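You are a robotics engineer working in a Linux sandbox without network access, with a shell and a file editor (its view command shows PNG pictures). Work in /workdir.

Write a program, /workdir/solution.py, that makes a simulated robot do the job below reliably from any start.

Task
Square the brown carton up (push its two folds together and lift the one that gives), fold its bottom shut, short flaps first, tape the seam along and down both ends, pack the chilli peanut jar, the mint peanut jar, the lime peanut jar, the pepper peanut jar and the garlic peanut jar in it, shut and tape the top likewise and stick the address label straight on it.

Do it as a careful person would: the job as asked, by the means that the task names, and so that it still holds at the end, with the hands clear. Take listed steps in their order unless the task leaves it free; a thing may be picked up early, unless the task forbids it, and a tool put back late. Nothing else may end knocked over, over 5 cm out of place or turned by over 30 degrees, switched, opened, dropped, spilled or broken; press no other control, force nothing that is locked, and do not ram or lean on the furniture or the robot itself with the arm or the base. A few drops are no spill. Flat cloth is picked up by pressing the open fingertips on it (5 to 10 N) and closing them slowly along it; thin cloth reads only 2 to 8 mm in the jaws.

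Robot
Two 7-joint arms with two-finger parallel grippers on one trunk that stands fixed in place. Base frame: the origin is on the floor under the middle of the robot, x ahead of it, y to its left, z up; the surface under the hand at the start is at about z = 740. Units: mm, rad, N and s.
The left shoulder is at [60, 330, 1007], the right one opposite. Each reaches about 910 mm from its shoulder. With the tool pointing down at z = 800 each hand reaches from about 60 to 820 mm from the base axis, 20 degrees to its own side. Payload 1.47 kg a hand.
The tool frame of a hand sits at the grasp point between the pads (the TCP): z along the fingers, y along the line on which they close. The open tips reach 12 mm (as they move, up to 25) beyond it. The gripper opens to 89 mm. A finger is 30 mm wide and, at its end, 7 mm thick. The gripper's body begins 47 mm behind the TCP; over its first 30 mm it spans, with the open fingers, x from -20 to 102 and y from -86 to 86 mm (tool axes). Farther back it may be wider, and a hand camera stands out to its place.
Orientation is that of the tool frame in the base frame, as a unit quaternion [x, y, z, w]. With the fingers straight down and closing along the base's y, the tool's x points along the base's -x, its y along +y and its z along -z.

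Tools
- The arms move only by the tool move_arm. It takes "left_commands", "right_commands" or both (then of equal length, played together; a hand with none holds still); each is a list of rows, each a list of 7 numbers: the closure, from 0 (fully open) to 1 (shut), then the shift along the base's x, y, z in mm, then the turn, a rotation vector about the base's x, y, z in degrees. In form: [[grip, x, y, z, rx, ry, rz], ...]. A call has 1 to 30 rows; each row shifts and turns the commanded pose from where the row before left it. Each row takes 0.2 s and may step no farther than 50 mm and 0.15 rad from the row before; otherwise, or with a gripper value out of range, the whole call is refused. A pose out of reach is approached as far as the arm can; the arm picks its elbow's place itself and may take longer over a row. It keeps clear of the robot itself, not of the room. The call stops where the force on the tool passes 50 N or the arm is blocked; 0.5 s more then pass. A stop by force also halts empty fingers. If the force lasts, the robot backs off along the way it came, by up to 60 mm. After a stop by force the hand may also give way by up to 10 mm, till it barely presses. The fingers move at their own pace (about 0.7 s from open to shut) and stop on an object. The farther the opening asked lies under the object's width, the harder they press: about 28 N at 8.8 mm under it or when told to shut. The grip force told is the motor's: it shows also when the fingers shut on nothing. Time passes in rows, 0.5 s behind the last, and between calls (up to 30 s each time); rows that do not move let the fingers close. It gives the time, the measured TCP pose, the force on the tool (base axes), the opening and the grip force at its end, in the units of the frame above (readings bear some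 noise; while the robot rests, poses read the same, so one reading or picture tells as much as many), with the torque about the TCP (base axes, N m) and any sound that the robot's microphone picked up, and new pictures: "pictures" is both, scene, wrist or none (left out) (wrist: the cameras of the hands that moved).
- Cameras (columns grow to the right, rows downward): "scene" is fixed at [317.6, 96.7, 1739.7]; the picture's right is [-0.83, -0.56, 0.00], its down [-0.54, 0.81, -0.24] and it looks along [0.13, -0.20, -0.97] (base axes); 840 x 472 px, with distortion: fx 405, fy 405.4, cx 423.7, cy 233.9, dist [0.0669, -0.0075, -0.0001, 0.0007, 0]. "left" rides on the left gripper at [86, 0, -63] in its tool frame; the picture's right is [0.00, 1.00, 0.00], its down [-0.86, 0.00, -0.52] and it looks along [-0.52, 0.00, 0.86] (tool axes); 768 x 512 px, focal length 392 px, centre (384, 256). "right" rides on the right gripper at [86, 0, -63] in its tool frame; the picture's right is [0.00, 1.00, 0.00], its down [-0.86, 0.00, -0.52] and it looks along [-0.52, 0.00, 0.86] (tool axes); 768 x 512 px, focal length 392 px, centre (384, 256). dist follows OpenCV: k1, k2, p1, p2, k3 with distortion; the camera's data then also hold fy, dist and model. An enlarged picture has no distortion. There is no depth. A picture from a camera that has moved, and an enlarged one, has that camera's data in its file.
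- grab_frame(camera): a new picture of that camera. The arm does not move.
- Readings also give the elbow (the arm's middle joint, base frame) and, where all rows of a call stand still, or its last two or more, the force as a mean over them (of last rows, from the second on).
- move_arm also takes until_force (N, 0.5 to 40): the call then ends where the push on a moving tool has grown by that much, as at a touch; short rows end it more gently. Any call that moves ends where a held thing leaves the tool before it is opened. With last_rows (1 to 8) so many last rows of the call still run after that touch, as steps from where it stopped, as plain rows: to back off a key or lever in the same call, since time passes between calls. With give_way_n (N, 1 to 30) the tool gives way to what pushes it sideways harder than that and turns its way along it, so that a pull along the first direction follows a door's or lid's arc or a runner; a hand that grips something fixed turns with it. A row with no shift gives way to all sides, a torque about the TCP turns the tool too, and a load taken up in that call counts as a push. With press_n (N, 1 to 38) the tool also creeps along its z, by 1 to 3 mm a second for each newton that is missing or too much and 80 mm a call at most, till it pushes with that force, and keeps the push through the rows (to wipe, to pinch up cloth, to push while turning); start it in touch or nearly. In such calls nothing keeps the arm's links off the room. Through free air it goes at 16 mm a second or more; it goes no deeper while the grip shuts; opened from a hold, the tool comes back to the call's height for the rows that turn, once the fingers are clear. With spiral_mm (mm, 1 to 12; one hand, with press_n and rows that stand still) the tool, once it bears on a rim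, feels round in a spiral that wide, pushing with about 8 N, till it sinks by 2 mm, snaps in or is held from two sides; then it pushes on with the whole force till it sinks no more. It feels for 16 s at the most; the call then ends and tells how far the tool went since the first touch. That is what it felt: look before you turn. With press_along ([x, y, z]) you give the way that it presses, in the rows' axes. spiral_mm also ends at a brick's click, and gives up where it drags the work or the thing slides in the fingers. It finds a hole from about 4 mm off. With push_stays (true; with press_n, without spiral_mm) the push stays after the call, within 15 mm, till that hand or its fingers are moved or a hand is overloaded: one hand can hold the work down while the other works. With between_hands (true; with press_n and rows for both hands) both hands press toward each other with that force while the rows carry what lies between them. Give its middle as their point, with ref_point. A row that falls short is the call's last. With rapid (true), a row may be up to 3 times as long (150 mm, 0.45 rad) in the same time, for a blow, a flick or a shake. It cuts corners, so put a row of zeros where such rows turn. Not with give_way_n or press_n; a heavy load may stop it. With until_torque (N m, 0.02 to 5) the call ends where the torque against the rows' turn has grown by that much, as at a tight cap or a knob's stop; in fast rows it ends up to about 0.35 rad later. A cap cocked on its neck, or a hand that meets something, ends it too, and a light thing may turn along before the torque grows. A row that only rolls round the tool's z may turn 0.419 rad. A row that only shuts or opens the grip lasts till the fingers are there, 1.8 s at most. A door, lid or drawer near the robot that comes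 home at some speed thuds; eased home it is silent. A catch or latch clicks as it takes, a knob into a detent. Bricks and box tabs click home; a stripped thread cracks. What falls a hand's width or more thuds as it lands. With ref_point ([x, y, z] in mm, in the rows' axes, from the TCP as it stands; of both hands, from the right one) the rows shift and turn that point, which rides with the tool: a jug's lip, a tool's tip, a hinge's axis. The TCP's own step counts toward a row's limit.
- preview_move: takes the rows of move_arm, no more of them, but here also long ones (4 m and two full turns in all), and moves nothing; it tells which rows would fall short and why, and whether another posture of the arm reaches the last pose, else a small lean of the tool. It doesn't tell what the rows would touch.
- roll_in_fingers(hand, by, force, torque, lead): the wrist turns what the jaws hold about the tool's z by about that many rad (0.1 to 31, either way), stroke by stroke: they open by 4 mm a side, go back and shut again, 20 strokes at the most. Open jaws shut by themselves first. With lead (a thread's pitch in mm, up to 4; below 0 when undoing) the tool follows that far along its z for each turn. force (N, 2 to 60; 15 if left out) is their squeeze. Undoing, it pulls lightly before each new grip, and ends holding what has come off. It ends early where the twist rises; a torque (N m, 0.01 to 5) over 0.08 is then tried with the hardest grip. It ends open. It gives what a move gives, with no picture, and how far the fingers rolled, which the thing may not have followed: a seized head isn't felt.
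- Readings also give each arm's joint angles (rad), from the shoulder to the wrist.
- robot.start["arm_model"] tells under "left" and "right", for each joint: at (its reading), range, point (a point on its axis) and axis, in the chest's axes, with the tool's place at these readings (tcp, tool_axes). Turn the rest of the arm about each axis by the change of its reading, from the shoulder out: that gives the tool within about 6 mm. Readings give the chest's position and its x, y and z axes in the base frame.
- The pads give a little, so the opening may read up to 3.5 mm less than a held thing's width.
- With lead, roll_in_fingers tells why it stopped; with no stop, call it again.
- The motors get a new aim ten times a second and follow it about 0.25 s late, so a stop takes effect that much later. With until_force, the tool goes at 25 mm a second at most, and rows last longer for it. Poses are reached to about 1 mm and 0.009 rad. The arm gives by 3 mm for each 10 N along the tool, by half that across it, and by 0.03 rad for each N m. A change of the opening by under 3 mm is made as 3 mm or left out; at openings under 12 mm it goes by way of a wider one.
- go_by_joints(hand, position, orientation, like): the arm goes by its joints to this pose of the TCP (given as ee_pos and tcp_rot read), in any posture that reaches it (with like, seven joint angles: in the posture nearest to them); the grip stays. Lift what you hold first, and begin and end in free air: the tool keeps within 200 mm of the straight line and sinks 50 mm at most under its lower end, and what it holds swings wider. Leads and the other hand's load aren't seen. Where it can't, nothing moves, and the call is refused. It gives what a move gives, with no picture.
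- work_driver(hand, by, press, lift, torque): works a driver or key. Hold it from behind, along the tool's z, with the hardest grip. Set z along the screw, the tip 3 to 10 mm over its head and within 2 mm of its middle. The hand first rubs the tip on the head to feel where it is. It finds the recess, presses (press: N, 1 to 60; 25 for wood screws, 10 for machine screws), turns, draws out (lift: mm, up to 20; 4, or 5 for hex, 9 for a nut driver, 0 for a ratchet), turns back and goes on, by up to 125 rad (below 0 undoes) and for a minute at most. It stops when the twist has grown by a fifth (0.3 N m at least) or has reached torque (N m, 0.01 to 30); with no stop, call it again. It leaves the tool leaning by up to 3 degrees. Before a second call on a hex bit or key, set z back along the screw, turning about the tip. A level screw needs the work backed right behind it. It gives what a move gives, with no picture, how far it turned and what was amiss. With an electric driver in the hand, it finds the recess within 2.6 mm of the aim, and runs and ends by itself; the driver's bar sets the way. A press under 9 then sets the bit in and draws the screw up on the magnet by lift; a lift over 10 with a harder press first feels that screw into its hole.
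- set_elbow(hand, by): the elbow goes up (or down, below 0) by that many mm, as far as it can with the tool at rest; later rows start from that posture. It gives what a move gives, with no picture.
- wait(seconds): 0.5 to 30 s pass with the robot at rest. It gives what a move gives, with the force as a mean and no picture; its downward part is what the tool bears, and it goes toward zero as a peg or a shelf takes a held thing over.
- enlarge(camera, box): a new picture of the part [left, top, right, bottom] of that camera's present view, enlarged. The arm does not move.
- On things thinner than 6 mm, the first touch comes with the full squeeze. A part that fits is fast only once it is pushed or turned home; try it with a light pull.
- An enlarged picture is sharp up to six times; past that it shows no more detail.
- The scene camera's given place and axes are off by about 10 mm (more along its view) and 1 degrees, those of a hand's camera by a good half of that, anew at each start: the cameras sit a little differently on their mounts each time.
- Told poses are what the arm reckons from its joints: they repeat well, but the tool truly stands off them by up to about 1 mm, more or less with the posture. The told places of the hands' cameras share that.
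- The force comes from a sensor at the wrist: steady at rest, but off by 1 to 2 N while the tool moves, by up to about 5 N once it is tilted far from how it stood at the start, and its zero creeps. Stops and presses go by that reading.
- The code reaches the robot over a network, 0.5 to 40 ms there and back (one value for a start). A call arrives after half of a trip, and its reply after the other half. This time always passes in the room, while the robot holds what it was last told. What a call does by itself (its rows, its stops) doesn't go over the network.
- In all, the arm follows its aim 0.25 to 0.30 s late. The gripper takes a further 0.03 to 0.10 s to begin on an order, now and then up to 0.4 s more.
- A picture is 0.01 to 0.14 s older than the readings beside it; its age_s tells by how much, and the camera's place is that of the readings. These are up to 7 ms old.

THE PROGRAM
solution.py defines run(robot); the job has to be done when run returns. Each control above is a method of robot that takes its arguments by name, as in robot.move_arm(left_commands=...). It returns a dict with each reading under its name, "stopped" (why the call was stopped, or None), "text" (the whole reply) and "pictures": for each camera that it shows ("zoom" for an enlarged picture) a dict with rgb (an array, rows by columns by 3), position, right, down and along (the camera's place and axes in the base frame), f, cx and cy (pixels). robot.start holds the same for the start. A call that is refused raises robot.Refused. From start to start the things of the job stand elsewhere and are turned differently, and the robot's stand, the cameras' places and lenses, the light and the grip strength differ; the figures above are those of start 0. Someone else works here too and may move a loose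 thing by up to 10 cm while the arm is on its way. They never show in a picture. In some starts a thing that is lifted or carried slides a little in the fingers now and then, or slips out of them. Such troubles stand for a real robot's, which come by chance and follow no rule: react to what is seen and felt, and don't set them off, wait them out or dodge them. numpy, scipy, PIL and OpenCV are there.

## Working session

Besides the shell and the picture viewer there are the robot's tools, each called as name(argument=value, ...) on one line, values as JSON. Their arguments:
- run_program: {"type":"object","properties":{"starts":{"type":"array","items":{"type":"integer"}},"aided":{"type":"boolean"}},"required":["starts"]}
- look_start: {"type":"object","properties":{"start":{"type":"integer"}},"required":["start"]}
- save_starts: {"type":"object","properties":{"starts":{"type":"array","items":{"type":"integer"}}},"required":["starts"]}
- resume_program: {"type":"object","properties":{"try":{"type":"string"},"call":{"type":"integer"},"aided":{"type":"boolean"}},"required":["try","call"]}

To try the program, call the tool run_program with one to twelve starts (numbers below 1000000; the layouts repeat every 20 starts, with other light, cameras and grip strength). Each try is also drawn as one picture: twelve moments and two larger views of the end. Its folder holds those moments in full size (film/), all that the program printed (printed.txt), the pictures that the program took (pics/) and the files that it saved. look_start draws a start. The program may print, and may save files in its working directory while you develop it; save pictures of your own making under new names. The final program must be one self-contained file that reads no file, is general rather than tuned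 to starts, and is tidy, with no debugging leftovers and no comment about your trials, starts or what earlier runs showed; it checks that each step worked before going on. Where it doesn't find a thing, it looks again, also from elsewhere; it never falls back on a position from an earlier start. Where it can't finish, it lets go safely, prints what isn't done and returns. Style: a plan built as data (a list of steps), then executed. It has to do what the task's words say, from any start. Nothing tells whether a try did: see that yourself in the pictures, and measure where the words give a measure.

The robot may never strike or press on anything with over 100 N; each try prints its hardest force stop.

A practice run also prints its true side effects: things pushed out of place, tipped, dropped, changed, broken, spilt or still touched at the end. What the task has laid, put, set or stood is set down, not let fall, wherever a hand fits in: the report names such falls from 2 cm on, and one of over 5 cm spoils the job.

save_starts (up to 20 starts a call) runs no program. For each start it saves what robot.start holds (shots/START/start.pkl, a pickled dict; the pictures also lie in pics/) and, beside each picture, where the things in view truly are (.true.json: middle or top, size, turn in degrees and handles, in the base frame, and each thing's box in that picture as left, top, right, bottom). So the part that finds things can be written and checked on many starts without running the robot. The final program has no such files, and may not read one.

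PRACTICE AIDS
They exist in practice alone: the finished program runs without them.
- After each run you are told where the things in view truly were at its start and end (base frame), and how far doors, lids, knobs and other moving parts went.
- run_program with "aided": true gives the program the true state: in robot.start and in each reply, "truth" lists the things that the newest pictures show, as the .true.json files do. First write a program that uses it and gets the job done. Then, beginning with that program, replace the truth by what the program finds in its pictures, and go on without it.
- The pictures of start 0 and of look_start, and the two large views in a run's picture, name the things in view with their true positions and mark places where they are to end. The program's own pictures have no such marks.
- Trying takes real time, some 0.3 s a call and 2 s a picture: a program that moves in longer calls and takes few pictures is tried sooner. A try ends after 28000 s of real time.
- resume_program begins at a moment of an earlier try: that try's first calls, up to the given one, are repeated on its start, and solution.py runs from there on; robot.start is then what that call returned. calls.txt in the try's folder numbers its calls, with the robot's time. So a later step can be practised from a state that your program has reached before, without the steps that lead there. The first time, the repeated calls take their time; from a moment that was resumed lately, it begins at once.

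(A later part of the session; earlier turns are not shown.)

```bash
cd /workdir && cat my/p2_b.py
```

```text
# ---------------------------------------------------------------- the tape gun
# The gun's own axes, from its handle: x toward the head, y toward the roll, z up as it lies.

GUN_GRIP, GUN_LEAN = V(45, 0, 1), -33     # the TCP on the handle, and the hand's lean about the line on which it closes
GUN_HANDLE = 22.0                         # its width
TO_ROLLER, ROLLER_RADIUS = V(191.5, -33.5, 0), 12.0
ROLLER_END = Shape('roller', [('dark', drum(0, 0, ROLLER_RADIUS, (26,)) @ rx(90).T)], 6)
ON_EDGE = (ry(-20) @ rx(-90)).T
GUN_RESTS = {
    'flat': GUN,
    'on edge': GUN._replace(parts=[('red', HANDLE @ ON_EDGE), ('brown', drum(*GUN_ROLL, 54, (-23, 23)) @ ON_EDGE)]),
    'upside down': GUN._replace(parts=[('red', np.minimum(HANDLE, 55)), ('brown', box((112, 148), (-78, -68), (24,)))]),
}
ROLLING_PLACE = Frame((540, -490, TABLE + 29), -55)    # where a gun that does not lie flat is rolled over
END_WALL, LID = 118.6, 5.0                # the outer faces, from the carton's middle and from its upper hinges
FAR, TOP, NEAR = (1, 0), (0, 1), (-1, 0)  # the outward normals (u, z) of the three faces that take tape


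def roller_at(carton, u, z, tilt, push=(0, 0), longer=0, lean=GUN_LEAN):
    """The pose that has the roller at u, z over the seam while the carton bears on it with the force given.

    With a positive tilt the gun's head points toward the far end.
    """
    gun = np.stack([V(sin(tilt), 0, -cos(tilt)), V(cos(tilt), 0, sin(tilt)), V(0, -1, 0)], 1)
    lever = gun @ (TO_ROLLER + V(longer, 0, 0))
    force, soft = V(push[0], 0, push[1]), unit(np.cross(lever, V(0, 1, 0)))
    give = 1.5 * (force @ soft) * soft + 0.55 * force
    return Pose(carton.point(*(V(u, 0, z) - give - lever)), carton.R @ gun @ ry(lean) @ DOWN, 0)


def over_gun(gun, up, opening, R=ry(GUN_LEAN) @ DOWN):
    return gun.hand(GUN_GRIP + up * UP, R, opening, part=(0, 0, 0))


def gun_way(carton):
    """The stations at which the gun is swung round low over the table, and then raised and turned upright."""
    stations = [((510, -560, TABLE + 100), rz(35)), ((550, -550, TABLE + 110), rz(125)),
                ((610, -480, carton.origin[2] + 170), rz(138) @ ry(30) @ rx(-45))]
    return [Pose(V(*p), R @ ry(GUN_LEAN) @ DOWN, 0) for p, R in stations] + [roller_at(carton, 150, 60, -30)]


def grasp_gun(arms, grip, width=GUN_HANDLE):
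    """Brings the open fingers down to a pose at the gun's handle and shuts them."""
    arms.move('right', grip.shifted(80 * UP), grip.shifted(15 * UP), step=25)
    arms.move('right', grip, step=5)
    arms.grasp('right', GUN.name, width)


def lay_gun(arms, grip):
    """Lowers the gun onto the table, lets go of it and lifts the hand."""
    arms.move('right', grip.opened(0).shifted(UP), step=8, rest=1)
    show(arms, 'gun down', ['right'])
    arms.release('right', grip.opening)
    arms.move('right', grip.shifted(40 * UP), grip.shifted(110 * UP), step=25, rest=1)


def spot_gun(job):
    """Looks over the table for the gun's handle. Returns the gun's frame and how it has come to rest."""
    arms, middle = job.arms, job.gun_home.shifted(160, 0, 0)
    with suppress(OutOfReach):
        arms.rise('right', TABLE + 300)
    arms.set_jaws('right', 0)
    arms.swing('right', eye_on(middle.origin, 450, 180, 0), POSTURES['over fallen gun'])
    handle = job.find(GUN._replace(parts=[('red', HANDLE)]), middle, 'right', reach=300, swing=90)
    views = job.look('right')
    found = [(*shape.locate(views, Frame(handle.origin, wrap(handle.yaw + turn)), 42, 10), rest)
             for rest, shape in GUN_RESTS.items() for turn in (0, 180)]
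    gun, fit, rest = max(found, key=lambda entry: entry[1])
    print('   rest', rest)  #dev
    if fit < GUN.least_fit:
        raise Failed('the tape gun lies so that it cannot be taken')
    return gun, rest


def roll_gun(arms, rest):
    """Rolls the gun about its handle, sets it down and lets it tip onto its next side."""
    R = ry(-20 if rest == 'upside down' else 7) @ rx(72) @ AHEAD
    arms.move('right', over_gun(ROLLING_PLACE, 90, 0, R), over_gun(ROLLING_PLACE, 60, 0, R), step=15, turn=5, rest=1)
    arms.tare('right')
    arms.shift('right', -50 * UP, step=3, until_force=2.5)
    show(arms, 'rolled', ['right'])
    arms.release('right', 36)
    arms.shift('right', -50 * arms.aim['right'].R[:, 2], step=5)
    arms.move('right', arms.aim['right'].shifted(120 * UP), over_gun(ROLLING_PLACE, 220, 36, AHEAD), step=25)


def bring_gun_home(job):
    """Finds the gun that has slipped in the fingers or out of them, turns it roll up and lays it at its place."""
    arms, home = job.arms, job.gun_home

    def facing(gun):
        towards = bearing('right', gun.origin)
        return towards + np.clip(wrap(gun.yaw - towards), -165, 165)

    def grip(gun, up):
        return over_gun(gun, up, 54, rz(facing(gun) - gun.yaw) @ AHEAD)

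    def above(gun):
        pose = grip(gun, 140)
        beyond = np.hypot(*(pose.p - SHOULDERS['right'])[:2]) - 620
        pose = pose.shifted(rz(bearing('right', pose.p)) @ V(-max(beyond, 0), 0, 0))
        arms.swing('right', pose.shifted(110 * UP), POSTURES['over fallen gun'])
        return dict(right=[pose])

    for _ in range(8):
        gun, rest = spot_gun(job)
        if rest == 'flat' and gun.near(home, 20, 6):
            job.gun = gun
            return
        with suppress(Missed, Unseen):
            gun = job.close_in(GUN_RESTS[rest], gun, above)
            up, width = (14, GUN_HANDLE + 4) if rest == 'on edge' else (0, GUN_HANDLE)
            grasp_gun(arms, grip(gun, up), width)
            arms.shift('right', 70 * UP, step=8)
            start, end = Frame(gun.origin, facing(gun)), home if rest == 'flat' else ROLLING_PLACE
            way = [over_gun(start.toward(end, t), 70 + up, 0, AHEAD) for t in (0.25, 0.5, 0.75, 1)]
            arms.move('right', *way, step=25, turn=5.5)
            if rest == 'flat':
                lay_gun(arms, grip(home, 0))
            else:
                roll_gun(arms, rest)
    raise Failed('the tape gun cannot be laid at its place')


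def take_gun(job):
    """Takes the gun by its handle and turns it upright over the carton."""
    arms = job.arms
    if not job.gun:
        bring_gun_home(job)
    arms.swing('right', over_gun(job.gun, 200, 0), POSTURES['over gun'])
    gun = job.close_in(GUN, job.gun, lambda frame: dict(right=[over_gun(frame, 110, 54)]))
    grasp_gun(arms, over_gun(gun, 0, 54))
    job.gun, job.gun_home = None, job.gun_home or gun
    arms.move('right', over_gun(gun, 70, 0), step=8)
    show(arms, 'gun', ['right'])
    arms.move('right', *gun_way(job.carton), step=25, turn=5.5)


class Roller:
    """Rolls the gun over the carton's faces, and corrects its aim by what it sees and feels."""

    def __init__(self, job):
        self.job, self.arms, self.carton = job, job.arms, job.carton
        self.longer, self.lean, self.proud = 3.0, GUN_LEAN - 5.5, {FAR: -2.0, TOP: 0.0, NEAR: 0.0}

    def pose(self, face, at, force=0, gap=0, tilt=None):
        """The roller on a face, at a place u along the top or z down an end."""
        spot = V(at, LID) if face == TOP else V(face[0] * END_WALL, at)
        if tilt is None:
            tilt = {FAR: -37, TOP: np.interp(at, [-END_WALL, -80, 0], [28, 15, 0]), NEAR: 73}[face]
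        middle = spot + (ROLLER_RADIUS + gap + self.proud[face]) * V(*face)
        return roller_at(self.carton, *middle, tilt, force * V(*face), self.longer, self.lean)

    def hop(self, *poses):
        self.arms.move('right', *poses, step=14, turn=5)
        self.arms.tare('right')

    def sight(self):
        """Shows the roller to the left camera, over the seam, and learns how the gun sits in the fingers."""
        u, gap = 5, 18
        aimed = self.carton.shifted(u, 0, LID + ROLLER_RADIUS + gap)
        self.hop(self.pose(TOP, 60, gap=40, tilt=-20), self.pose(TOP, u, gap=gap, tilt=-15))
        for _ in range(5):
            view, = self.job.look('left')
            seen, fit = ROLLER_END.locate([view], aimed, 48, 0)
            eye, end = aimed.local(view.place), aimed.local(seen.point(0, -26, 0))
            _, v, z = eye + (end - eye) * eye[0] / (eye[0] - end[0]) + V(0, 26, 0)
            print('   roller', round(fit, 2), 'aside %.1f longer %.1f' % (v, -z))  #dev
            if DRY: return  #dev
            if fit < 0:
                break
            self.lean -= np.degrees(v / TO_ROLLER[0])
            self.longer -= z
            if fit > 0.5 and np.hypot(v, z) < 4.5:
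                return
            self.hop(self.pose(TOP, u, gap=gap, tilt=-15))
        raise Failed('the roller is not to be seen over the seam')

    def press(self, face, at, force):
        """Rolls to a place, and returns once the roller presses there."""
        for _ in range(8):
            self.arms.move('right', self.pose(face, at, force), step=6, turn=3, rest=1)
            felt = (self.arms.force('right') @ self.carton.R)[::2] @ face
            print('[%d] at %.0f felt %.1f longer %.1f' % (self.arms.robot.n, at, felt, self.longer), V(*self.proud.values()), self.arms.force('right') @ self.carton.R, self.arms.opening('right'), 'left', self.arms.force('left') @ self.carton.R)  #dev
            if DRY: self.arms.heard += 'rip'; return  #dev
            excess = np.clip((felt - force) * (1.2 if face == FAR else 0.5), -3.5, 4)
            if face == TOP:
                self.longer += excess
            else:
                self.proud[face] += excess
            if felt > 0.7 * force:
                return
        raise Failed('the roller does not meet the carton')

    def lay(self, face, *places, force=6.5):
        """Rolls from place to place. Returns whether tape was heard to unwind on each stretch, and not to break."""
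        unwound = True
        for at in places:
            before = len(self.arms.heard)
            self.press(face, at, force)
            unwound &= 'rip' in self.arms.heard[before:]
        return unwound and 'snap' not in self.arms.heard

    def cut(self, leg):
        """Tips the gun until its blade is heard to cut the tape at the near end."""
        self.arms.heard = ''
        for z in (-leg, -47):
            self.arms.move('right', self.pose(NEAR, z, 4, tilt=55), step=5, turn=2.5)
            for tilt in (47, 44, 41, 38):
                self.arms.move('right', self.pose(NEAR, z, 4, tilt=tilt), step=5, turn=2.5, rest=1)
                show(self.arms, f'cut {tilt}', ['right'], K=self.carton)
                if 'snap' in self.arms.heard or DRY:
                    self.arms.move('right', self.pose(NEAR, z, gap=35, tilt=tilt), step=8)
                    return True
        self.arms.move('right', self.pose(NEAR, -leg, gap=35, tilt=45), step=8)
        return False


def across_seam(carton, gap):
    return on_flap(carton, (HOLD_U, SHORT, 3), (0, -1, 0), ry(-15) @ ACROSS, 90, SHORT, gap)


def beside_seam(carton, gap):
    return carton.hand((-40, 66, LID + gap), rx(-42) @ ACROSS, part=(-15, 0, tips(0)))


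def hold_down(job, finger):
    """Holds the shut carton down with the left hand; finger(carton, gap) is its pose at a gap over the flaps."""
    arms, carton = job.arms, job.carton
    if np.linalg.norm(arms.aim['left'].p - finger(carton, 0).p) > 40:
        arms.move('left', arms.aim['left'].shifted(20 * UP), finger(carton, 20), finger(carton, 3), step=15)
        arms.tare('left')
        arms.move('left', finger(carton, -10), step=4, rest=2)
    arms.press('left', -UP, 22)


def run_strip(job, roller, leg):
    """Runs a strip up the far end, along the seam and down the near end. Returns whether it lies there in one piece."""
    carton, pose, edge = job.carton, roller.pose, END_WALL - 12
    hold_down(job, across_seam)
    roller.sight()
    roller.hop(pose(TOP, 60, gap=30, tilt=-20), pose(TOP, END_WALL + 26, gap=25, tilt=-30), pose(FAR, -leg - 6, gap=12))
    roller.press(FAR, -leg - 6, 6)
    job.arms.heard = ''
    whole = roller.lay(FAR, -25, -3, force=6)
    roller.hop(pose(FAR, -3, gap=5), pose(FAR, LID + 22, tilt=-30), pose(TOP, edge, gap=8))
    if FORCE_RETRY and FORCE_RETRY.pop(): whole = False  #dev
    if not whole:
        return False
    roller.press(TOP, edge, 4.5)
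    roller.press(TOP, 80, 6.5)
    if not roller.lay(TOP, 45):
        return False
    hold_down(job, beside_seam)
    whole = roller.lay(TOP, 0, -45, -78, -edge)
    roller.hop(pose(TOP, -edge, gap=6), pose(TOP, -END_WALL - 18, gap=3, tilt=50), pose(NEAR, -4, gap=9))
    roller.press(NEAR, -4, 6.5)
    whole &= roller.lay(NEAR, -leg)
    whole &= roller.cut(leg)
    roller.hop(roller_at(carton, -170, 50, 25))
    whole &= find_seam(*job.look('left'), carton, 4, 1.5) is None or DRY
    roller.hop(roller_at(carton, 0, 60, 0), gun_way(carton)[-1])
    if FORCE_RETRY and FORCE_RETRY.pop(): whole = False  #dev
    return whole


def tape_seam(job, leg):
    """Tapes the seam; over a strip that has broken or missed it, runs another."""
    if not job.arms.holds['right']:
        take_gun(job)
    roller = Roller(job)
    for _ in range(4):
        if run_strip(job, roller, leg):
            return
        print('The strip does not lie in one piece along the seam.')
    raise Failed('the seam cannot be taped')


def put_gun_back(job):
    """Takes the left hand off the carton, and lays the gun where it was."""
    arms, home, here = job.arms, job.gun_home, job.arms.aim['left']
    arms.move('left', here.shifted(20 * UP), here.shifted(V(-60, 130, 130)))
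    try:
        arms.move('right', *gun_way(job.carton)[::-1], over_gun(home, 70, 0), step=25, turn=5.5)
        lay_gun(arms, over_gun(home, 0, 54))
        job.gun = job.find(GUN, home, 'right')
        arms.move('right', over_gun(home, 240, 0))
        if not job.gun.near(home, 35, 12):
            raise Missed('the tape gun does not lie at its place')
    except Missed as trouble:
        print('Trying again: %s.' % trouble)
        bring_gun_home(job)


def ends_taped(job):
    """Looks at both ends of the carton. Returns whether each has tape under the seam, by its colour against the card."""
    arms, ends = job.arms, ((-END_WALL, 32, 'left looking'), (END_WALL, 180, 'over label'))
    for h, (u, turn, posture) in zip(HANDS, ends):
        arms.swing(h, eye_on(job.carton.point(u, 0, -10), 240, job.carton.yaw + turn, 35), POSTURES[posture])
    job.carton = job.find(standing(job.carton, LID), job.carton, *HANDS)

    def contrast(view, u):
        def colour(across):
            points = V(*[job.carton.point(u, v, z) for v in across for z in range(-24, -9, 2)])
            return np.median([map_coordinates(layer, view.pixels(points).T, order=1) for layer in view.logs.T], 1)

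        print('   leg', u, np.round(colour((-10, 0, 10)) - colour((-65, -55, 55, 65)), 2).tolist(), np.round(colour((-65, -55)) - colour((55, 65)), 2).tolist())  #dev
        return np.linalg.norm(colour((-10, 0, 10)) - colour((-65, -55, 55, 65)))

    if FORCE_ENDS and FORCE_ENDS.pop(): return False  #dev
    if DRY: return True  #dev
    return min(map(contrast, job.look(*HANDS), (-END_WALL, END_WALL))) > 0.15


def check_tape(job, leg):
    """Tapes the seam once more if the tape does not reach down both ends."""
    if job.gun and ends_taped(job):
        return
    print('The tape does not reach down both ends.')
    tape_seam(job, leg)
    put_gun_back(job)
    if not ends_taped(job):
        raise Failed('the tape does not hold on the ends')
```

```bash
cd /workdir && cat my/p1_eyes.py
```

```text
# ---------------------------------------------------------------- seeing

# Each colour as margins that are all positive for it; from log red/green, log blue/green and log brightness.
COLOURS = {
    'brown': lambda r, b, light: [(r - b - 0.21) / 0.15, (r + 0.08) / 0.1, (0.67 - r) / 0.1],
    'red': lambda r, b, light: [(r - 1.2 * abs(b) - 0.15) / 0.12, (0.35 - abs(b)) / 0.12],
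    'green': lambda r, b, light: [(-0.42 - r - b) / 0.15, (-0.13 - r) / 0.1, (-0.07 - b) / 0.1],
    'yellow': lambda r, b, light: [(-0.82 - b) / 0.25, (0.33 - r) / 0.07],
    'purple': lambda r, b, light: [(r - 0.19) / 0.12, (b - 0.33) / 0.15],
    'dark': lambda r, b, light: [(-0.4 - light) / 0.3, (0.2 - np.hypot(r, b)) / 0.08],
    'grey': lambda r, b, light: [(0.25 - light) / 0.2, (0.22 - np.hypot(r, b)) / 0.08],
    'white': lambda r, b, light: [(light - 0.05) / 0.2, (0.22 - np.hypot(r, b)) / 0.08],
}


def opened(image, size):
    return cv2.morphologyEx(image, cv2.MORPH_OPEN, np.ones((size, size)))


def closed(image, size):
    return cv2.morphologyEx(image, cv2.MORPH_CLOSE, np.ones((size, size)))


class View:
    """A picture of a hand's camera, corrected for the camera's offset on its mount and for its colour cast."""

    def __init__(self, picture, mount, cast=0):
        axes = np.stack([picture[k] for k in ('right', 'down', 'along')], 1)
        self.rgb, self.f, self.middle = picture['rgb'], picture['f'], V(picture['cx'], picture['cy']) - 0.5
        self.place = picture['position'] + axes @ mount[:3]
        self.axes = axes @ Rotation.from_rotvec(mount[3:], degrees=True).as_matrix()
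        self.logs = np.log(cv2.GaussianBlur(self.rgb.astype(np.float32), (0, 0), 0.8) + 6) - np.float32(cast)
        self.maps = {}

    def rays(self, pixels):
        rays = np.c_[(pixels - self.middle) / self.f, np.ones(len(pixels))] @ self.axes.T
        return rays / np.linalg.norm(rays, axis=1, keepdims=True)

    def pixels(self, points):
        """Where the points appear that lie ahead of the camera."""
        seen = (points - self.place) @ self.axes
        seen = seen[seen[:, 2] > 20]
        return self.middle + self.f * seen[:, :2] / seen[:, 2:]

    def plan(self, image, corner, size):
        """A level square of an image as seen from above, a pixel for each mm."""
        lens = V((self.f, 0, self.middle[0]), (0, self.f, self.middle[1]), (0, 0, 1))
        warp = lens @ self.axes.T @ np.c_[np.eye(3, 2), corner - self.place]
        return cv2.warpPerspective(image, warp, (size, size), flags=cv2.WARP_INVERSE_MAP | cv2.INTER_LINEAR,
                                   borderMode=cv2.BORDER_REPLICATE)

    def trace(self, image, guess, reach, swing):
        """The level line near a frame's x axis along which an image is brightest, as a frame, and the mean there."""
        line = np.linspace(-100, 100, 60)[:, None] * V(1, 0, 0)

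        def mean(frame):
            return map_coordinates(image, self.pixels(frame.origin + line @ frame.R.T).T[::-1], order=1).mean()

        best = max((Frame(guess.point(0, v, 0), guess.yaw + yaw) for v in np.arange(-reach, reach, 0.5)
                    for yaw in np.arange(-swing, swing, 0.25)), key=mean)
        return best, mean(best)

    def likeness(self, colour):
        """For each pixel, 1 if it has the colour and -1 if not. A 'mottled' colour takes in fine detail too."""
        if colour.startswith('mottled'):
            detail = np.clip(((closed(self.logs, 11) - opened(self.logs, 11)).max(2) - 0.22) / 0.1, -1, 1)
            return opened(closed(np.maximum(detail, self.likeness(colour.split()[1])), 25), 25)
        if colour not in self.maps:
            r, g, b = self.logs.transpose(2, 0, 1)
            like = np.clip(np.min(COLOURS[colour](r - g, b - g, g - np.median(g)), 0), -1, 1)
            if colour == 'dark':    # leave out thin lines, and the fingers, which reach in from the lower edge
                like = opened(like, 7)
                blobs = cv2.connectedComponents((like > 0).astype(np.uint8))[1]
                like[np.isin(blobs, blobs[-1]) & (blobs > 0)] = -1
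            self.maps[colour] = like
        return self.maps[colour]

    def sums(self, colour, blur):
        """The likeness summed along the rows; with a blur, only its steps count."""
        if (colour, blur) not in self.maps:
            like = self.likeness(colour)
            steps = like - cv2.GaussianBlur(like, (0, 0), blur) if blur else like
            self.maps[colour, blur] = np.pad(np.cumsum(steps, 1), ((0, 0), (1, 0)))
        return self.maps[colour, blur]

    def cover(self, points, colour, blur=0):
        """The likeness summed over the outline of a convex body, and the outline's area in the picture."""
        pixels, (rows, columns) = self.pixels(points), self.rgb.shape[:2]
        if len(pixels) < 3:
            return np.zeros(2)
        hull = pixels[cv2.convexHull(pixels.astype(np.float32), returnPoints=False)[:, 0]]
        hull = np.roll(hull, -hull[:, 1].argmin(), 0)
        top, lowest = hull[0, 1], hull[:, 1].argmax()
        y = np.arange(max(0, round(top)), min(rows, round(hull[lowest, 1]) + 1))
        share = np.minimum(y + 0.5, hull[lowest, 1]) - np.maximum(y - 0.5, top)
        sums, ends = self.sums(colour, blur), []
        for side in (hull[:lowest + 1], np.vstack([hull[:1], hull[:lowest - 1:-1]])):
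            x = np.clip(np.interp(y, side[:, 1], side[:, 0]) + 0.5, 0, columns - 1e-3)
            k = x.astype(int)
            ends.append(np.stack([sums[y, k] + (x - k) * (sums[y, k + 1] - sums[y, k]), x]))
        return (ends[0] - ends[1]) @ share


CAMERA, CAMERA_TILT = V(86, 0, -63), 31                # in the tool's axes
OPEN_TIPS = V((15, -49.4, 12.2), (15, 49.4, 12.2))     # the edges of the open fingertips that face the camera


def fingers(pictures):
    """The pixels of each open finger: the fingers are what stays dark in all pictures."""
    grey = np.max([p['rgb'].mean(2) for p in pictures], 0)
    blobs = cv2.connectedComponents((grey < 1.6 * np.percentile(grey[-100:], 10)).astype(np.uint8))[1]
    return [blobs == np.bincount(side[side > 0]).argmax() for side in np.split(blobs[-1], 2)]


def tip_of(finger):
    rows, columns = np.nonzero(finger)
    top = np.sort(rows)[10]
    return V(columns[rows == top + 1].mean(), top - 0.5)


def colour_cast(pictures):
    """How far the colour of the grey fingers is from grey."""
    grey = np.any(fingers(pictures), 0)
    logs = np.log(np.mean([p['rgb'][grey] for p in pictures], (0, 1)) + 6)
    return logs - logs[1]


def calibrate(pictures, hand):
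    """A camera's offset on its mount (mm, degrees), from pictures of which the last was taken at the pose given.

    With the right offset the rays to matched features meet, and the fingertips appear where they are.
    """
    sift = cv2.SIFT_create(1500, contrastThreshold=0.02)
    features = [sift.detectAndCompute(cv2.cvtColor(p['rgb'], cv2.COLOR_RGB2GRAY), None) for p in pictures]
    pairs = []
    for i, j in combinations(range(len(pictures)), 2):
        (spots, marks), (other_spots, other_marks) = features[i], features[j]
        matches = np.array([(spots[a.queryIdx].pt, other_spots[a.trainIdx].pt)
                            for a, b in cv2.BFMatcher().knnMatch(marks, other_marks, k=2)
                            if a.distance < 0.7 * b.distance]).reshape(-1, 2, 2) - 0.25
        pairs.append((i, j, matches[np.linalg.norm(matches[:, 0] - matches[:, 1], axis=1) > 8]))
    seen_tips = V(*map(tip_of, fingers(pictures)))

    def misses(mount):
        views, found = [View(p, mount) for p in pictures], [mount / (6, 6, 6, 0.6, 0.6, 0.6) * 0.3]
        found.append(np.tile((views[-1].pixels(hand.p + OPEN_TIPS @ hand.R.T) - seen_tips).ravel(), 25) / 2)
        for i, j, matches in pairs:
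            base = unit(views[j].place - views[i].place)
            a, b = views[i].rays(matches[:, 0]), views[j].rays(matches[:, 1])
            spread = np.hypot(np.linalg.norm(np.cross(base, a), axis=1), np.linalg.norm(np.cross(base, b), axis=1))
            found.append(views[i].f * np.cross(a, b) @ base / spread)
        return np.concatenate(found)

    mount = np.zeros(6)
    for scale in (30, 8, 2, 0.7):
        mount = least_squares(misses, mount, loss='cauchy', f_scale=scale, x_scale=(6, 6, 6, 0.6, 0.6, 0.6)).x
    print('   mount', np.round(mount, 2).tolist(), int((np.abs(misses(mount)) < 1).sum()), np.round(misses(mount)[6:10] * 2, 1))  #dev
    return mount


def box(x, y, z, n=2):
    """Points on the edges of a box."""
    points = np.stack(np.meshgrid(*[np.linspace(*span, n) for span in (x, y)], z), -1).reshape(-1, 3)
    return points[np.isin(points[:, 0], x) | np.isin(points[:, 1], y)]


def drum(x, y, radius, z):
    return V(*[(x + radius * cos(a), y + radius * sin(a), h) for a in range(0, 360, 15) for h in z])


class Shape(namedtuple('Shape', 'name parts grain least_fit', defaults=(0.25,))):
    """A thing made of convex parts (colour, points); grain is the step of a search for it, in mm."""

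    def locate(self, views, guess, reach, swing):
        """Searches round a guess, by reach (mm) and swing (degrees). Returns the best frame and its fit, up to 1."""
        radius = max(np.hypot(*points.T[:2]).max() for _, points in self.parts)
        per_mm = np.degrees(1 / radius) if swing else 0

        def frame(x):
            return Frame(guess.origin + (x[0], x[1], 0), guess.yaw + x[2] * per_mm)

        def covers(x, blur):
            f = frame(x)
            return V(*[sum(view.cover(f.origin + points @ f.R.T, colour, blur) for view in views)
                       for colour, points in self.parts])

        def steps(span):
            return np.linspace(-span, span, 2 * int(np.ceil(span / self.grain)) + 1)

        grid = product(steps(reach), steps(reach), steps(swing / per_mm if swing else 0))
        x = V(*max(grid, key=lambda x: covers(x, 50)[:, 0].sum()))
        for blur, size in ((20, self.grain / 2), (5, 1.5)):
            x = minimize(lambda x: -covers(x, blur)[:, 0].sum(), x, method='Nelder-Mead',
                         options=dict(initial_simplex=x + size * np.eye(4, 3), xatol=0.1, fatol=np.inf)).x
        likeness, area = covers(x, 0).T
        return frame(x), (likeness / (area + 50)).min()


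class Disc(namedtuple('Disc', 'name colour radius height')):
    """A thing known by its round, level top."""

    least_fit = 0.47

    def locate(self, views, guess, reach, swing):
        """Searches a plan view for a ring of edges round the colour. Returns the best frame and its fit, up to 1."""
        y, x = np.mgrid[-30:31, -30:31]
        ring = np.exp(-(np.hypot(x, y) - self.radius) ** 2 / 1.5)
        ring = ring * np.exp(2j * np.arctan2(y, x)) / ring.sum()
        inside = np.hypot(x, y) < self.radius - 3
        corner, size = guess.origin + (-reach - 30, -reach - 30, self.height), int(2 * reach + 61)
        fits = []
        for view in views:
            plan = view.plan(view.logs, corner, size)
            slope = cv2.Sobel(plan, -1, 1, 0) + 1j * cv2.Sobel(plan, -1, 0, 1)
            edges = (slope ** 2).sum(2) / ((np.abs(slope) ** 2).sum(2) + 0.15)
            roundness = cv2.filter2D(edges.real, -1, ring.real) + cv2.filter2D(edges.imag, -1, ring.imag)
            colour = cv2.filter2D(view.plan(view.likeness(self.colour), corner, size), -1, inside / inside.sum())
            fits.append(roundness * np.clip(colour + 0.4, 0, 1))
        fit = np.mean(np.sort(fits, 0)[-2:], 0)[30:-30, 30:-30]
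        row, column = np.unravel_index(fit.argmax(), fit.shape)
        return Frame(guess.origin + (column - reach, row - reach, 0), guess.yaw), fit.max()


def nodded(pose, target):
    """The pose, turned about the line on which the fingers close so that its camera looks toward the target."""
    x, _, z = (target - pose.p) @ pose.R - CAMERA
    return pose._replace(R=pose.R @ ry(np.clip(np.degrees(np.arctan2(x, z)) + CAMERA_TILT, -40, 40)))


def eye_on(target, distance, yaw, pitch):
    """The pose from which a hand's camera looks at the target, along the yaw and by the pitch off the vertical."""
    R = rz(yaw) @ ry(CAMERA_TILT - pitch) @ DOWN
    return Pose(target - R @ (CAMERA + distance * V(-sin(CAMERA_TILT), 0, cos(CAMERA_TILT))), R, 0)


class Job:
    """The robot, and what is known of the things."""

    def __init__(self, robot):
        self.robot, self.arms = robot, Arms(robot)
        self.mounts, self.casts, self.jars = {}, {}, {}
        self.carton = self.label = None
        self.gun = self.gun_home = None    # where the gun is known to lie, and where it belongs
        self.skew = 0                      # how the left hand is turned against the label

    def look(self, *hands):
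        return [View(self.robot.grab_frame(camera=h)['pictures'][h], self.mounts[h], self.casts[h]) for h in hands]

    def find(self, shape, guess, *hands, reach=110, swing=20):
        """Looks for a thing round where it was last; if it is not seen, looks again from other places."""
        home = {h: self.arms.aim[h] for h in hands}
        for shift in (None, (0, 0, 70), (-50, 0, 120), (50, 0, 120)):
            if shift:
                elsewhere = {h: [nodded(pose.shifted(V(*shift)), guess.origin)] for h, pose in home.items()}
                with suppress(OutOfReach):
                    self.arms.go(**elsewhere, rest=1)
            frame, fit = shape.locate(self.look(*hands), guess, reach, swing)
            if fit > shape.least_fit:
                return frame
        raise Unseen('the %s is not to be seen' % shape.name)

    def close_in(self, shape, frame, ways, eyes=None, **search):
        """Takes the hands up to a thing, until it is still seen where they went. ways(frame) gives their poses."""
        for _ in range(5):
            track = ways(frame)
            self.arms.go(**track, step=30, rest=1)
            self.arms.tare(*track)
            aimed, frame = frame, self.find(shape, frame, *(eyes or track), **search)
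            if frame.near(aimed, 7, 4):
                return frame
        raise Failed('the %s does not stay in one place' % shape.name)
```

```bash
cd /workdir && cat my/p2_c.py my/p3_plan.py
```

```text
# ---------------------------------------------------------------- turning over, packing


def quarter_turn(job, middle, there, roll, extent, name):
    """Clasps the carton by its end walls, lifts it, rolls it by a quarter turn and sets it down."""
    arms, style = job.arms, Clasp(45, DOWN, AHEAD)
    body = box(extent[0], (-LONG - 2, LONG + 2), V(0, extent[1]) + TABLE - middle.origin[2], 5)

    def above(frame):
        return both_clasp([(frame.shifted(0, 0, 130), roll + 10)], END_WALL + 40, style)

    for h, (pose,) in above(middle).items():
        arms.swing(h, pose, POSTURES[h + name])
    middle = job.close_in(Shape('carton', [('brown', body)], 20), middle, above)
    arms.go(**both_clasp([(middle, roll)], END_WALL + 16, style), step=20)
    move_clasped(arms, middle, there, roll, 90, TABLE + 178, END_WALL, style)
    arms.go(**both_clasp([(there.shifted(0, 0, 40), roll + 80)], END_WALL + 22, style), step=20)
    away = [(there.at_height(TABLE + 230), roll + 70), (there.at_height(TABLE + 270), -30)]
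    arms.go(**both_clasp(away, END_WALL + 40, style))


def turn_over(job):
    """Turns the carton onto its taped bottom, in two quarter turns about its long axis."""
    middle = Frame((*job.carton.origin[:2], TABLE + 130), job.carton.yaw + 90)
    lying = Frame((470, -218, TABLE + 97), 20)
    quarter_turn(job, middle, lying, -40, ((-SHORT - 2, SHORT + 2), 198), ' at end')
    quarter_turn(job, lying, lying.at_height(TABLE + 68), -55, ((-130, 68), 197), ' at lying end')
    job.carton = Frame((*lying.origin[:2], UPRIGHT), lying.yaw - 90)


JAR_GRIP, LYING_GRIP = 48.0, 33.0   # the height of the TCP on a standing and on a lying jar
JAR_OPEN, LYING_OPEN, JAR_LET_GO = 70.0, 63.0, 60.0
JAR_HELD = 49.3                     # the opening asked of fingers that hold a jar
FLOOR, OVER_FLAPS = TABLE + 8, UPRIGHT + FLAP + 35
# Each jar's place in the carton: u, v, where the hand's camera faces (all in the carton's axes) and the hand's lean.
SLOTS = {
    'chilli': (73, 3, 167, -18),
    'mint': (0, 3, 15, 12),
    'lime': (-62, 4, 0, -10),
    'pepper': (31, 60, -90, -18),
    'garlic': (31, -49, 90, -11),
}
LAID, STOOD = Frame((600, 335, TABLE), 35), Frame((550, 300, TABLE), 8)   # where a fallen jar is laid and stood up


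def at_jar(foot, facing, lean, opening=JAR_OPEN, height=JAR_GRIP):
    """The pose that has the fingers round a jar."""
    return Pose(V(*foot) + height * UP, rz(facing + 180) @ ry(lean) @ DOWN, opening)


def room_at(job, name, pose):
    """How far, up to 14 mm, a hand at a jar keeps from the other jars, the carton, the label feeder and the wall."""
    points = hand_outline(pose)
    blocks = (job.carton, (LONG + 4, SHORT + 4, FLAP + 6)), (job.label.shifted(15, 0, -40), (75, 80, 42))
    gaps = [(np.abs(frame.local(points)) - size).max(1).min() - 5 for frame, size in blocks]
    return min(*gaps, *gaps_to_jars(job, points, name), SIDE_WALL - 10 - points[:, 1].max(), 14)


def watch_carton(job):
    """Takes the right hand out of the left one's way, to where its camera sees the whole carton."""
    job.arms.shift('right', V(0, -120, 30))
    job.arms.swing('right', eye_on(job.carton.point(0, 0, 30), 460, job.carton.yaw + 180, 48), POSTURES['over label'])


def follow_carton(job):
    """Notes a new place of the open carton if both cameras see it there; the jar in the hand hides part of it."""
    left, right = [standing(job.carton, FLAP).locate(job.look(h), job.carton, 110, 20)[0] for h in HANDS]
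    if left.near(right, 12, 5) and not any(seen.near(job.carton, 12) for seen in (left, right)):
        job.carton = left.toward(right, 0.5)


def swing_over(arms, pose):
    """Takes the left hand over a pose, high enough for a jar to clear the flaps; near the wall the elbow draws in."""
    x, y, _ = pose.p
    if x < TABLE_EDGE or y > SIDE_WALL - 120:
        raise Failed('the hand has no room over the jar')
    facing = np.degrees(np.arctan2(pose.R[1, 0], pose.R[0, 0]))
    elbow, roll = np.interp(y, (200, 320), (0, -0.5)), np.radians(wrap(facing - bearing('left', pose.p)))
    posture = POSTURES['over jars'] + V(0, 0, elbow, 0, 0, 0, roll)
    arms.rise('left', OVER_FLAPS + JAR_GRIP)
    arms.swing('left', pose._replace(p=V(x, y, OVER_FLAPS + JAR_GRIP)), posture)


def grip_jar(arms, name, pose):
    """Brings the open fingers down to the pose, feeling their way, shuts them on a jar and lifts it a little."""
    if arms.move('left', pose.shifted(60 * UP), pose, step=5, rest=1, until_force=5):
        arms.shift('left', 60 * UP, step=15)
        raise Missed('something is in the way of the fingers')
    arms.grasp('left', name + ' jar', 2 * JAR_RADIUS, JAR_HELD)
    width = arms.opening('left')
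    arms.shift('left', 20 * UP, step=8)
    show(arms, 'lifted %.1f' % arms.reply['left_finger_force'] if not DRY else '', ['left'])
    if arms.opening('left') < width - 1.2:
        set_jar_down(arms, pose)
        raise Missed('the %s jar has slid to the fingertips' % name)


def set_jar_down(arms, pose):
    """Lowers the jar until it touches, at about the pose given, and lets go of it."""
    arms.move('left', pose.opened(JAR_HELD).shifted(30 * UP), step=15, rest=1)
    arms.tare('left')
    if not arms.move('left', pose.opened(JAR_HELD).shifted(-10 * UP), step=3, until_force=3) and not DRY:
        arms.check_hold('left')
    show(arms, 'touch', ['left'])
    arms.release('left', JAR_LET_GO)
    arms.move('left', pose.opened(JAR_LET_GO).shifted(60 * UP), step=10)


def fallen(name):
    """A jar on its side, with x toward its bottom: its lid, and the whole of it."""
    colour = 'dark' if name == 'pepper' else LIDS[name].colour
    lid = V(*[(x, LID_RADIUS * sin(a), JAR_RADIUS + LID_RADIUS * cos(a))
              for x in (-38, -23) for a in range(-60, 61, 15)])
    body = drum(0, 0, JAR_RADIUS - 1, (-36, 36)) @ ry(90).T + JAR_RADIUS * UP
    return Shape('fallen %s jar' % name, [(colour, lid), ('mottled ' + colour, body)], 12, -0.05)


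def on_side(jar, height, offset, lean):
    """The pose that has the fingers round a fallen jar, by the offset from its middle toward its bottom."""
    facing = bearing('left', jar.origin) + np.clip(wrap(jar.yaw - bearing('left', jar.origin)), -165, 160)
    return at_jar(jar.point(offset, 0, 0), facing, lean, LYING_OPEN, height)


def draw_jar_clear(job, name, jar):
    """Sets the half-open fingertips astride a fallen jar and draws it toward where there is most room round it."""
    def astride(offset, tilt):
        axis = on_side(jar, JAR_RADIUS, offset, 0)
        R = axis.R @ rx(tilt)
        return Pose(axis.p - (tips(36) + 19) * R[:, 2], R, 36)

    def room(way):
        return sum(room_at(job, name, on_side(jar, LYING_GRIP, 0, 0).shifted(t * way)) for t in (0.3, 0.6, 1))

    arms = job.arms
    pose = max((astride(*how) for how in product((0, -18, 18), (0, 25, -25))),
               key=lambda pose: min(room_at(job, name, pose), 3))
    way = max((rz(a) @ V(50, 0, 0) for a in range(0, 360, 20)), key=room)
    arms.move('left', pose.shifted(90 * UP), pose.shifted(45 * UP), step=15)
    arms.bear_down('left', 65, 7)
    show(arms, 'astride %s' % way, ['left'])
    arms.shift('left', way, step=4, rest=2, until_force=15)
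    arms.shift('left', 90 * UP, step=10)
    return Frame(jar.origin + way, jar.yaw)


def stand_jar_up(job, name, jar):
    """Lays a fallen jar where there is room, takes it anew with a slanting hand and stands it up."""
    arms, shape, grip = job.arms, fallen(name), None

    def merit(pose):
        wrist = pose.p - WRIST * pose.R[:, 2] - SHOULDERS['left']
        return min(room_at(job, name, pose), np.linalg.norm(wrist) - 280, 690 - np.linalg.norm(wrist + 240 * UP), 5)

    def above(jar):
        nonlocal grip
        grips = product((LYING_GRIP, LYING_GRIP + 8), (0, 18, -8), (0, 15, -15, 30, 45))
        grip = max(grips, key=lambda grip: merit(on_side(jar, *grip)))
        print('   grip', grip, merit(on_side(jar, *grip)))  #dev
        swing_over(arms, on_side(jar, *grip))
        return dict(left=[on_side(jar, *grip).shifted(100 * UP)])

    jar = job.close_in(shape, jar, above, reach=36, swing=40)
    for _ in range(2):
        if room_at(job, name, on_side(jar, *grip)) < 0:
            jar = job.close_in(shape, draw_jar_clear(job, name, jar), above, reach=60, swing=40)
    grip_jar(arms, name, on_side(jar, *grip))
    swing_over(arms, on_side(LAID, *grip))
    set_jar_down(arms, on_side(LAID, *grip))
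    jar = job.close_in(shape, LAID, lambda jar: dict(left=[on_side(jar, 130, 0, 20)]), reach=60, swing=40)
    arms.move('left', on_side(jar, 120, -3, 55), turn=5)
    grip_jar(arms, name, on_side(jar, LYING_GRIP, -3, 55))
    arms.move('left', *[at_jar(STOOD.origin, STOOD.yaw, lean, JAR_HELD, 100) for lean in (10, -35)], step=15, turn=5)
    set_jar_down(arms, at_jar(STOOD.origin, STOOD.yaw, -35, height=JAR_HEIGHT / 2 + 3))
    arms.move('left', at_jar(STOOD.origin, STOOD.yaw, -10, height=170))
    return STOOD


def search_jar(job, name):
    """Looks over the board and the table for a jar, stands it up if it has fallen, and returns where it stands."""
    sights = []
    for y in (120, 350):
        swing_over(job.arms, at_jar((490, y - 60, TABLE), 90, 20))
        sights.append((job.look('left'), Frame((490, y, 0), 0)))

    def best(shape, heights, swing):
        found = [shape.locate(views, middle.at_height(z), 180, swing) for views, middle in sights for z in heights]
        seen, fit = max(found, key=lambda pair: pair[1])
        return seen if fit > shape.least_fit else None

    if seen := best(LIDS[name], (TABLE, BOARD), 0):
        return seen
    if seen := best(fallen(name), [(TABLE + BOARD) / 2], 180):
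        return stand_jar_up(job, name, seen)
    raise Failed('the %s jar is not to be found' % name)


def take_jar(job, name):
    """Takes a jar from above, with the lean that it needs in the carton."""
    arms, (_, _, turn, lean), facing = job.arms, SLOTS[name], None

    def merit(jar, facing):
        return room_at(job, name, at_jar(jar.origin, facing, lean)) - 0.02 * abs(facing - job.carton.yaw - turn)

    def above(jar):
        nonlocal facing
        facing = max(bearing('left', jar.origin) + np.arange(-165, 136, 15), key=lambda facing: merit(jar, facing))
        print('   facing', name, round(facing), round(room_at(job, name, at_jar(jar.origin, facing, lean, JAR_OPEN)), 1))  #dev
        swing_over(arms, at_jar(jar.origin, facing, lean))
        return dict(left=[at_jar(jar.origin + 90 * UP, facing, lean)])

    for _ in range(5):
        try:
            job.jars[name] = job.close_in(LIDS[name], job.jars[name], above, swing=0)
        except Unseen:
            job.jars[name] = search_jar(job, name)
            continue
        if not jars_moved(job):
            return grip_jar(arms, name, at_jar(job.jars[name].origin, facing, lean))
    raise Failed('the %s jar cannot be taken' % name)


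def pack_jar(job, name):
    """Stands a jar at its place in the carton, and looks that it stands there."""
    arms, (u, v, turn, lean) = job.arms, SLOTS[name]
    take_jar(job, name)
    swing_over(arms, at_jar(job.carton.point(u, v, 0), job.carton.yaw + turn, lean))
    follow_carton(job)
    slot = job.carton.at_height(FLOOR).shifted(u, v, 0)
    down, over = [at_jar(slot.at_height(z).origin, slot.yaw + turn, lean, JAR_HELD) for z in (FLOOR, OVER_FLAPS)]
    with suppress(Missed):    # a jar that slips out here may still stand at its place
        arms.move('left', over, step=15)
        set_jar_down(arms, down)
    arms.move('left', over.opened(JAR_LET_GO), step=25, rest=1)
    job.find(LIDS[name], slot, 'left', reach=24, swing=0)
    del job.jars[name]
# ---------------------------------------------------------------- the plan

Step = namedtuple('Step', 'goal action arguments tries', defaults=((), 1))


def shut_and_tape(side, leg):
    """The steps that shut one side; the tape reaches down each end by the leg."""
    return [Step('square the carton for shutting its ' + side, carry_carton, (WORK,)),
            Step('fold its %s shut' % side, fold_flaps),
            Step('take the tape gun', take_gun, tries=3),
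            Step('tape its ' + side, tape_seam, (leg,), tries=3),
            Step('put the tape gun back', put_gun_back),
            Step('check the tape on its ' + side, check_tape, (leg,), tries=3)]


PLAN = [
    Step('find the things', survey),
    Step('open the flat carton', open_carton, tries=3),
    Step('stand it bottom up', stand_carton),
    *shut_and_tape('bottom', 50),
    Step('turn it over', turn_over),
    Step('draw it near the jars', carry_carton, (PACK,)),
    Step('make room for packing', watch_carton),
    *[Step('pack the %s peanut jar' % name, pack_jar, (name,), tries=4) for name in SLOTS],
    *shut_and_tape('top', 38),
    Step('peel the address label off its feeder', take_label, tries=3),
    Step('stick it on the carton', stick_label),
    Step('rub it down', rub_label),
]


def perform(job, step):
    for left in range(step.tries, 0, -1):
        try:
            return step.action(job, *step.arguments)
        except Missed as trouble:
            if left == 1:
                raise
            print('Trying again: %s.' % trouble)


def let_go(job):
    """Sets down what the hands hold, opens them and lifts them clear."""
    arms = job.arms

    def set_down():
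        if arms.holds['right'] == GUN.name:
            arms.rise('right', job.carton.origin[2] + 230)
            put_gun_back(job)
        down = {h: [pose.shifted((TABLE + 30 - pose.p[2]) * UP)] for h, pose in arms.aim.items() if arms.holds[h]}
        arms.go(**down, step=5, until_force=4)

    def open_fingers():
        for h in HANDS:
            arms.release(h, arms.opening(h) + 12)

    def lift():
        arms.go(**{h: [arms.aim[h].shifted(V(0, s * 15, 0)), arms.aim[h].shifted(V(0, s * 15, 120))]
                   for h, s in zip(HANDS, (1, -1))}, step=10, until_force=8)

    for action in (set_down, open_fingers, lift):
        with suppress(Failed, job.robot.Refused):
            action()


def run(robot):
    job = Job(robot)
    for k, step in enumerate(PLAN):
        try:
            perform(job, step)
        except (Failed, robot.Refused) as trouble:
            print('Stopped: %s.' % trouble)
            let_go(job)
            print('Not done: %s.' % '; '.join(later.goal for later in PLAN[k:]))
            return
    print('The carton is packed, taped and labelled.')
```

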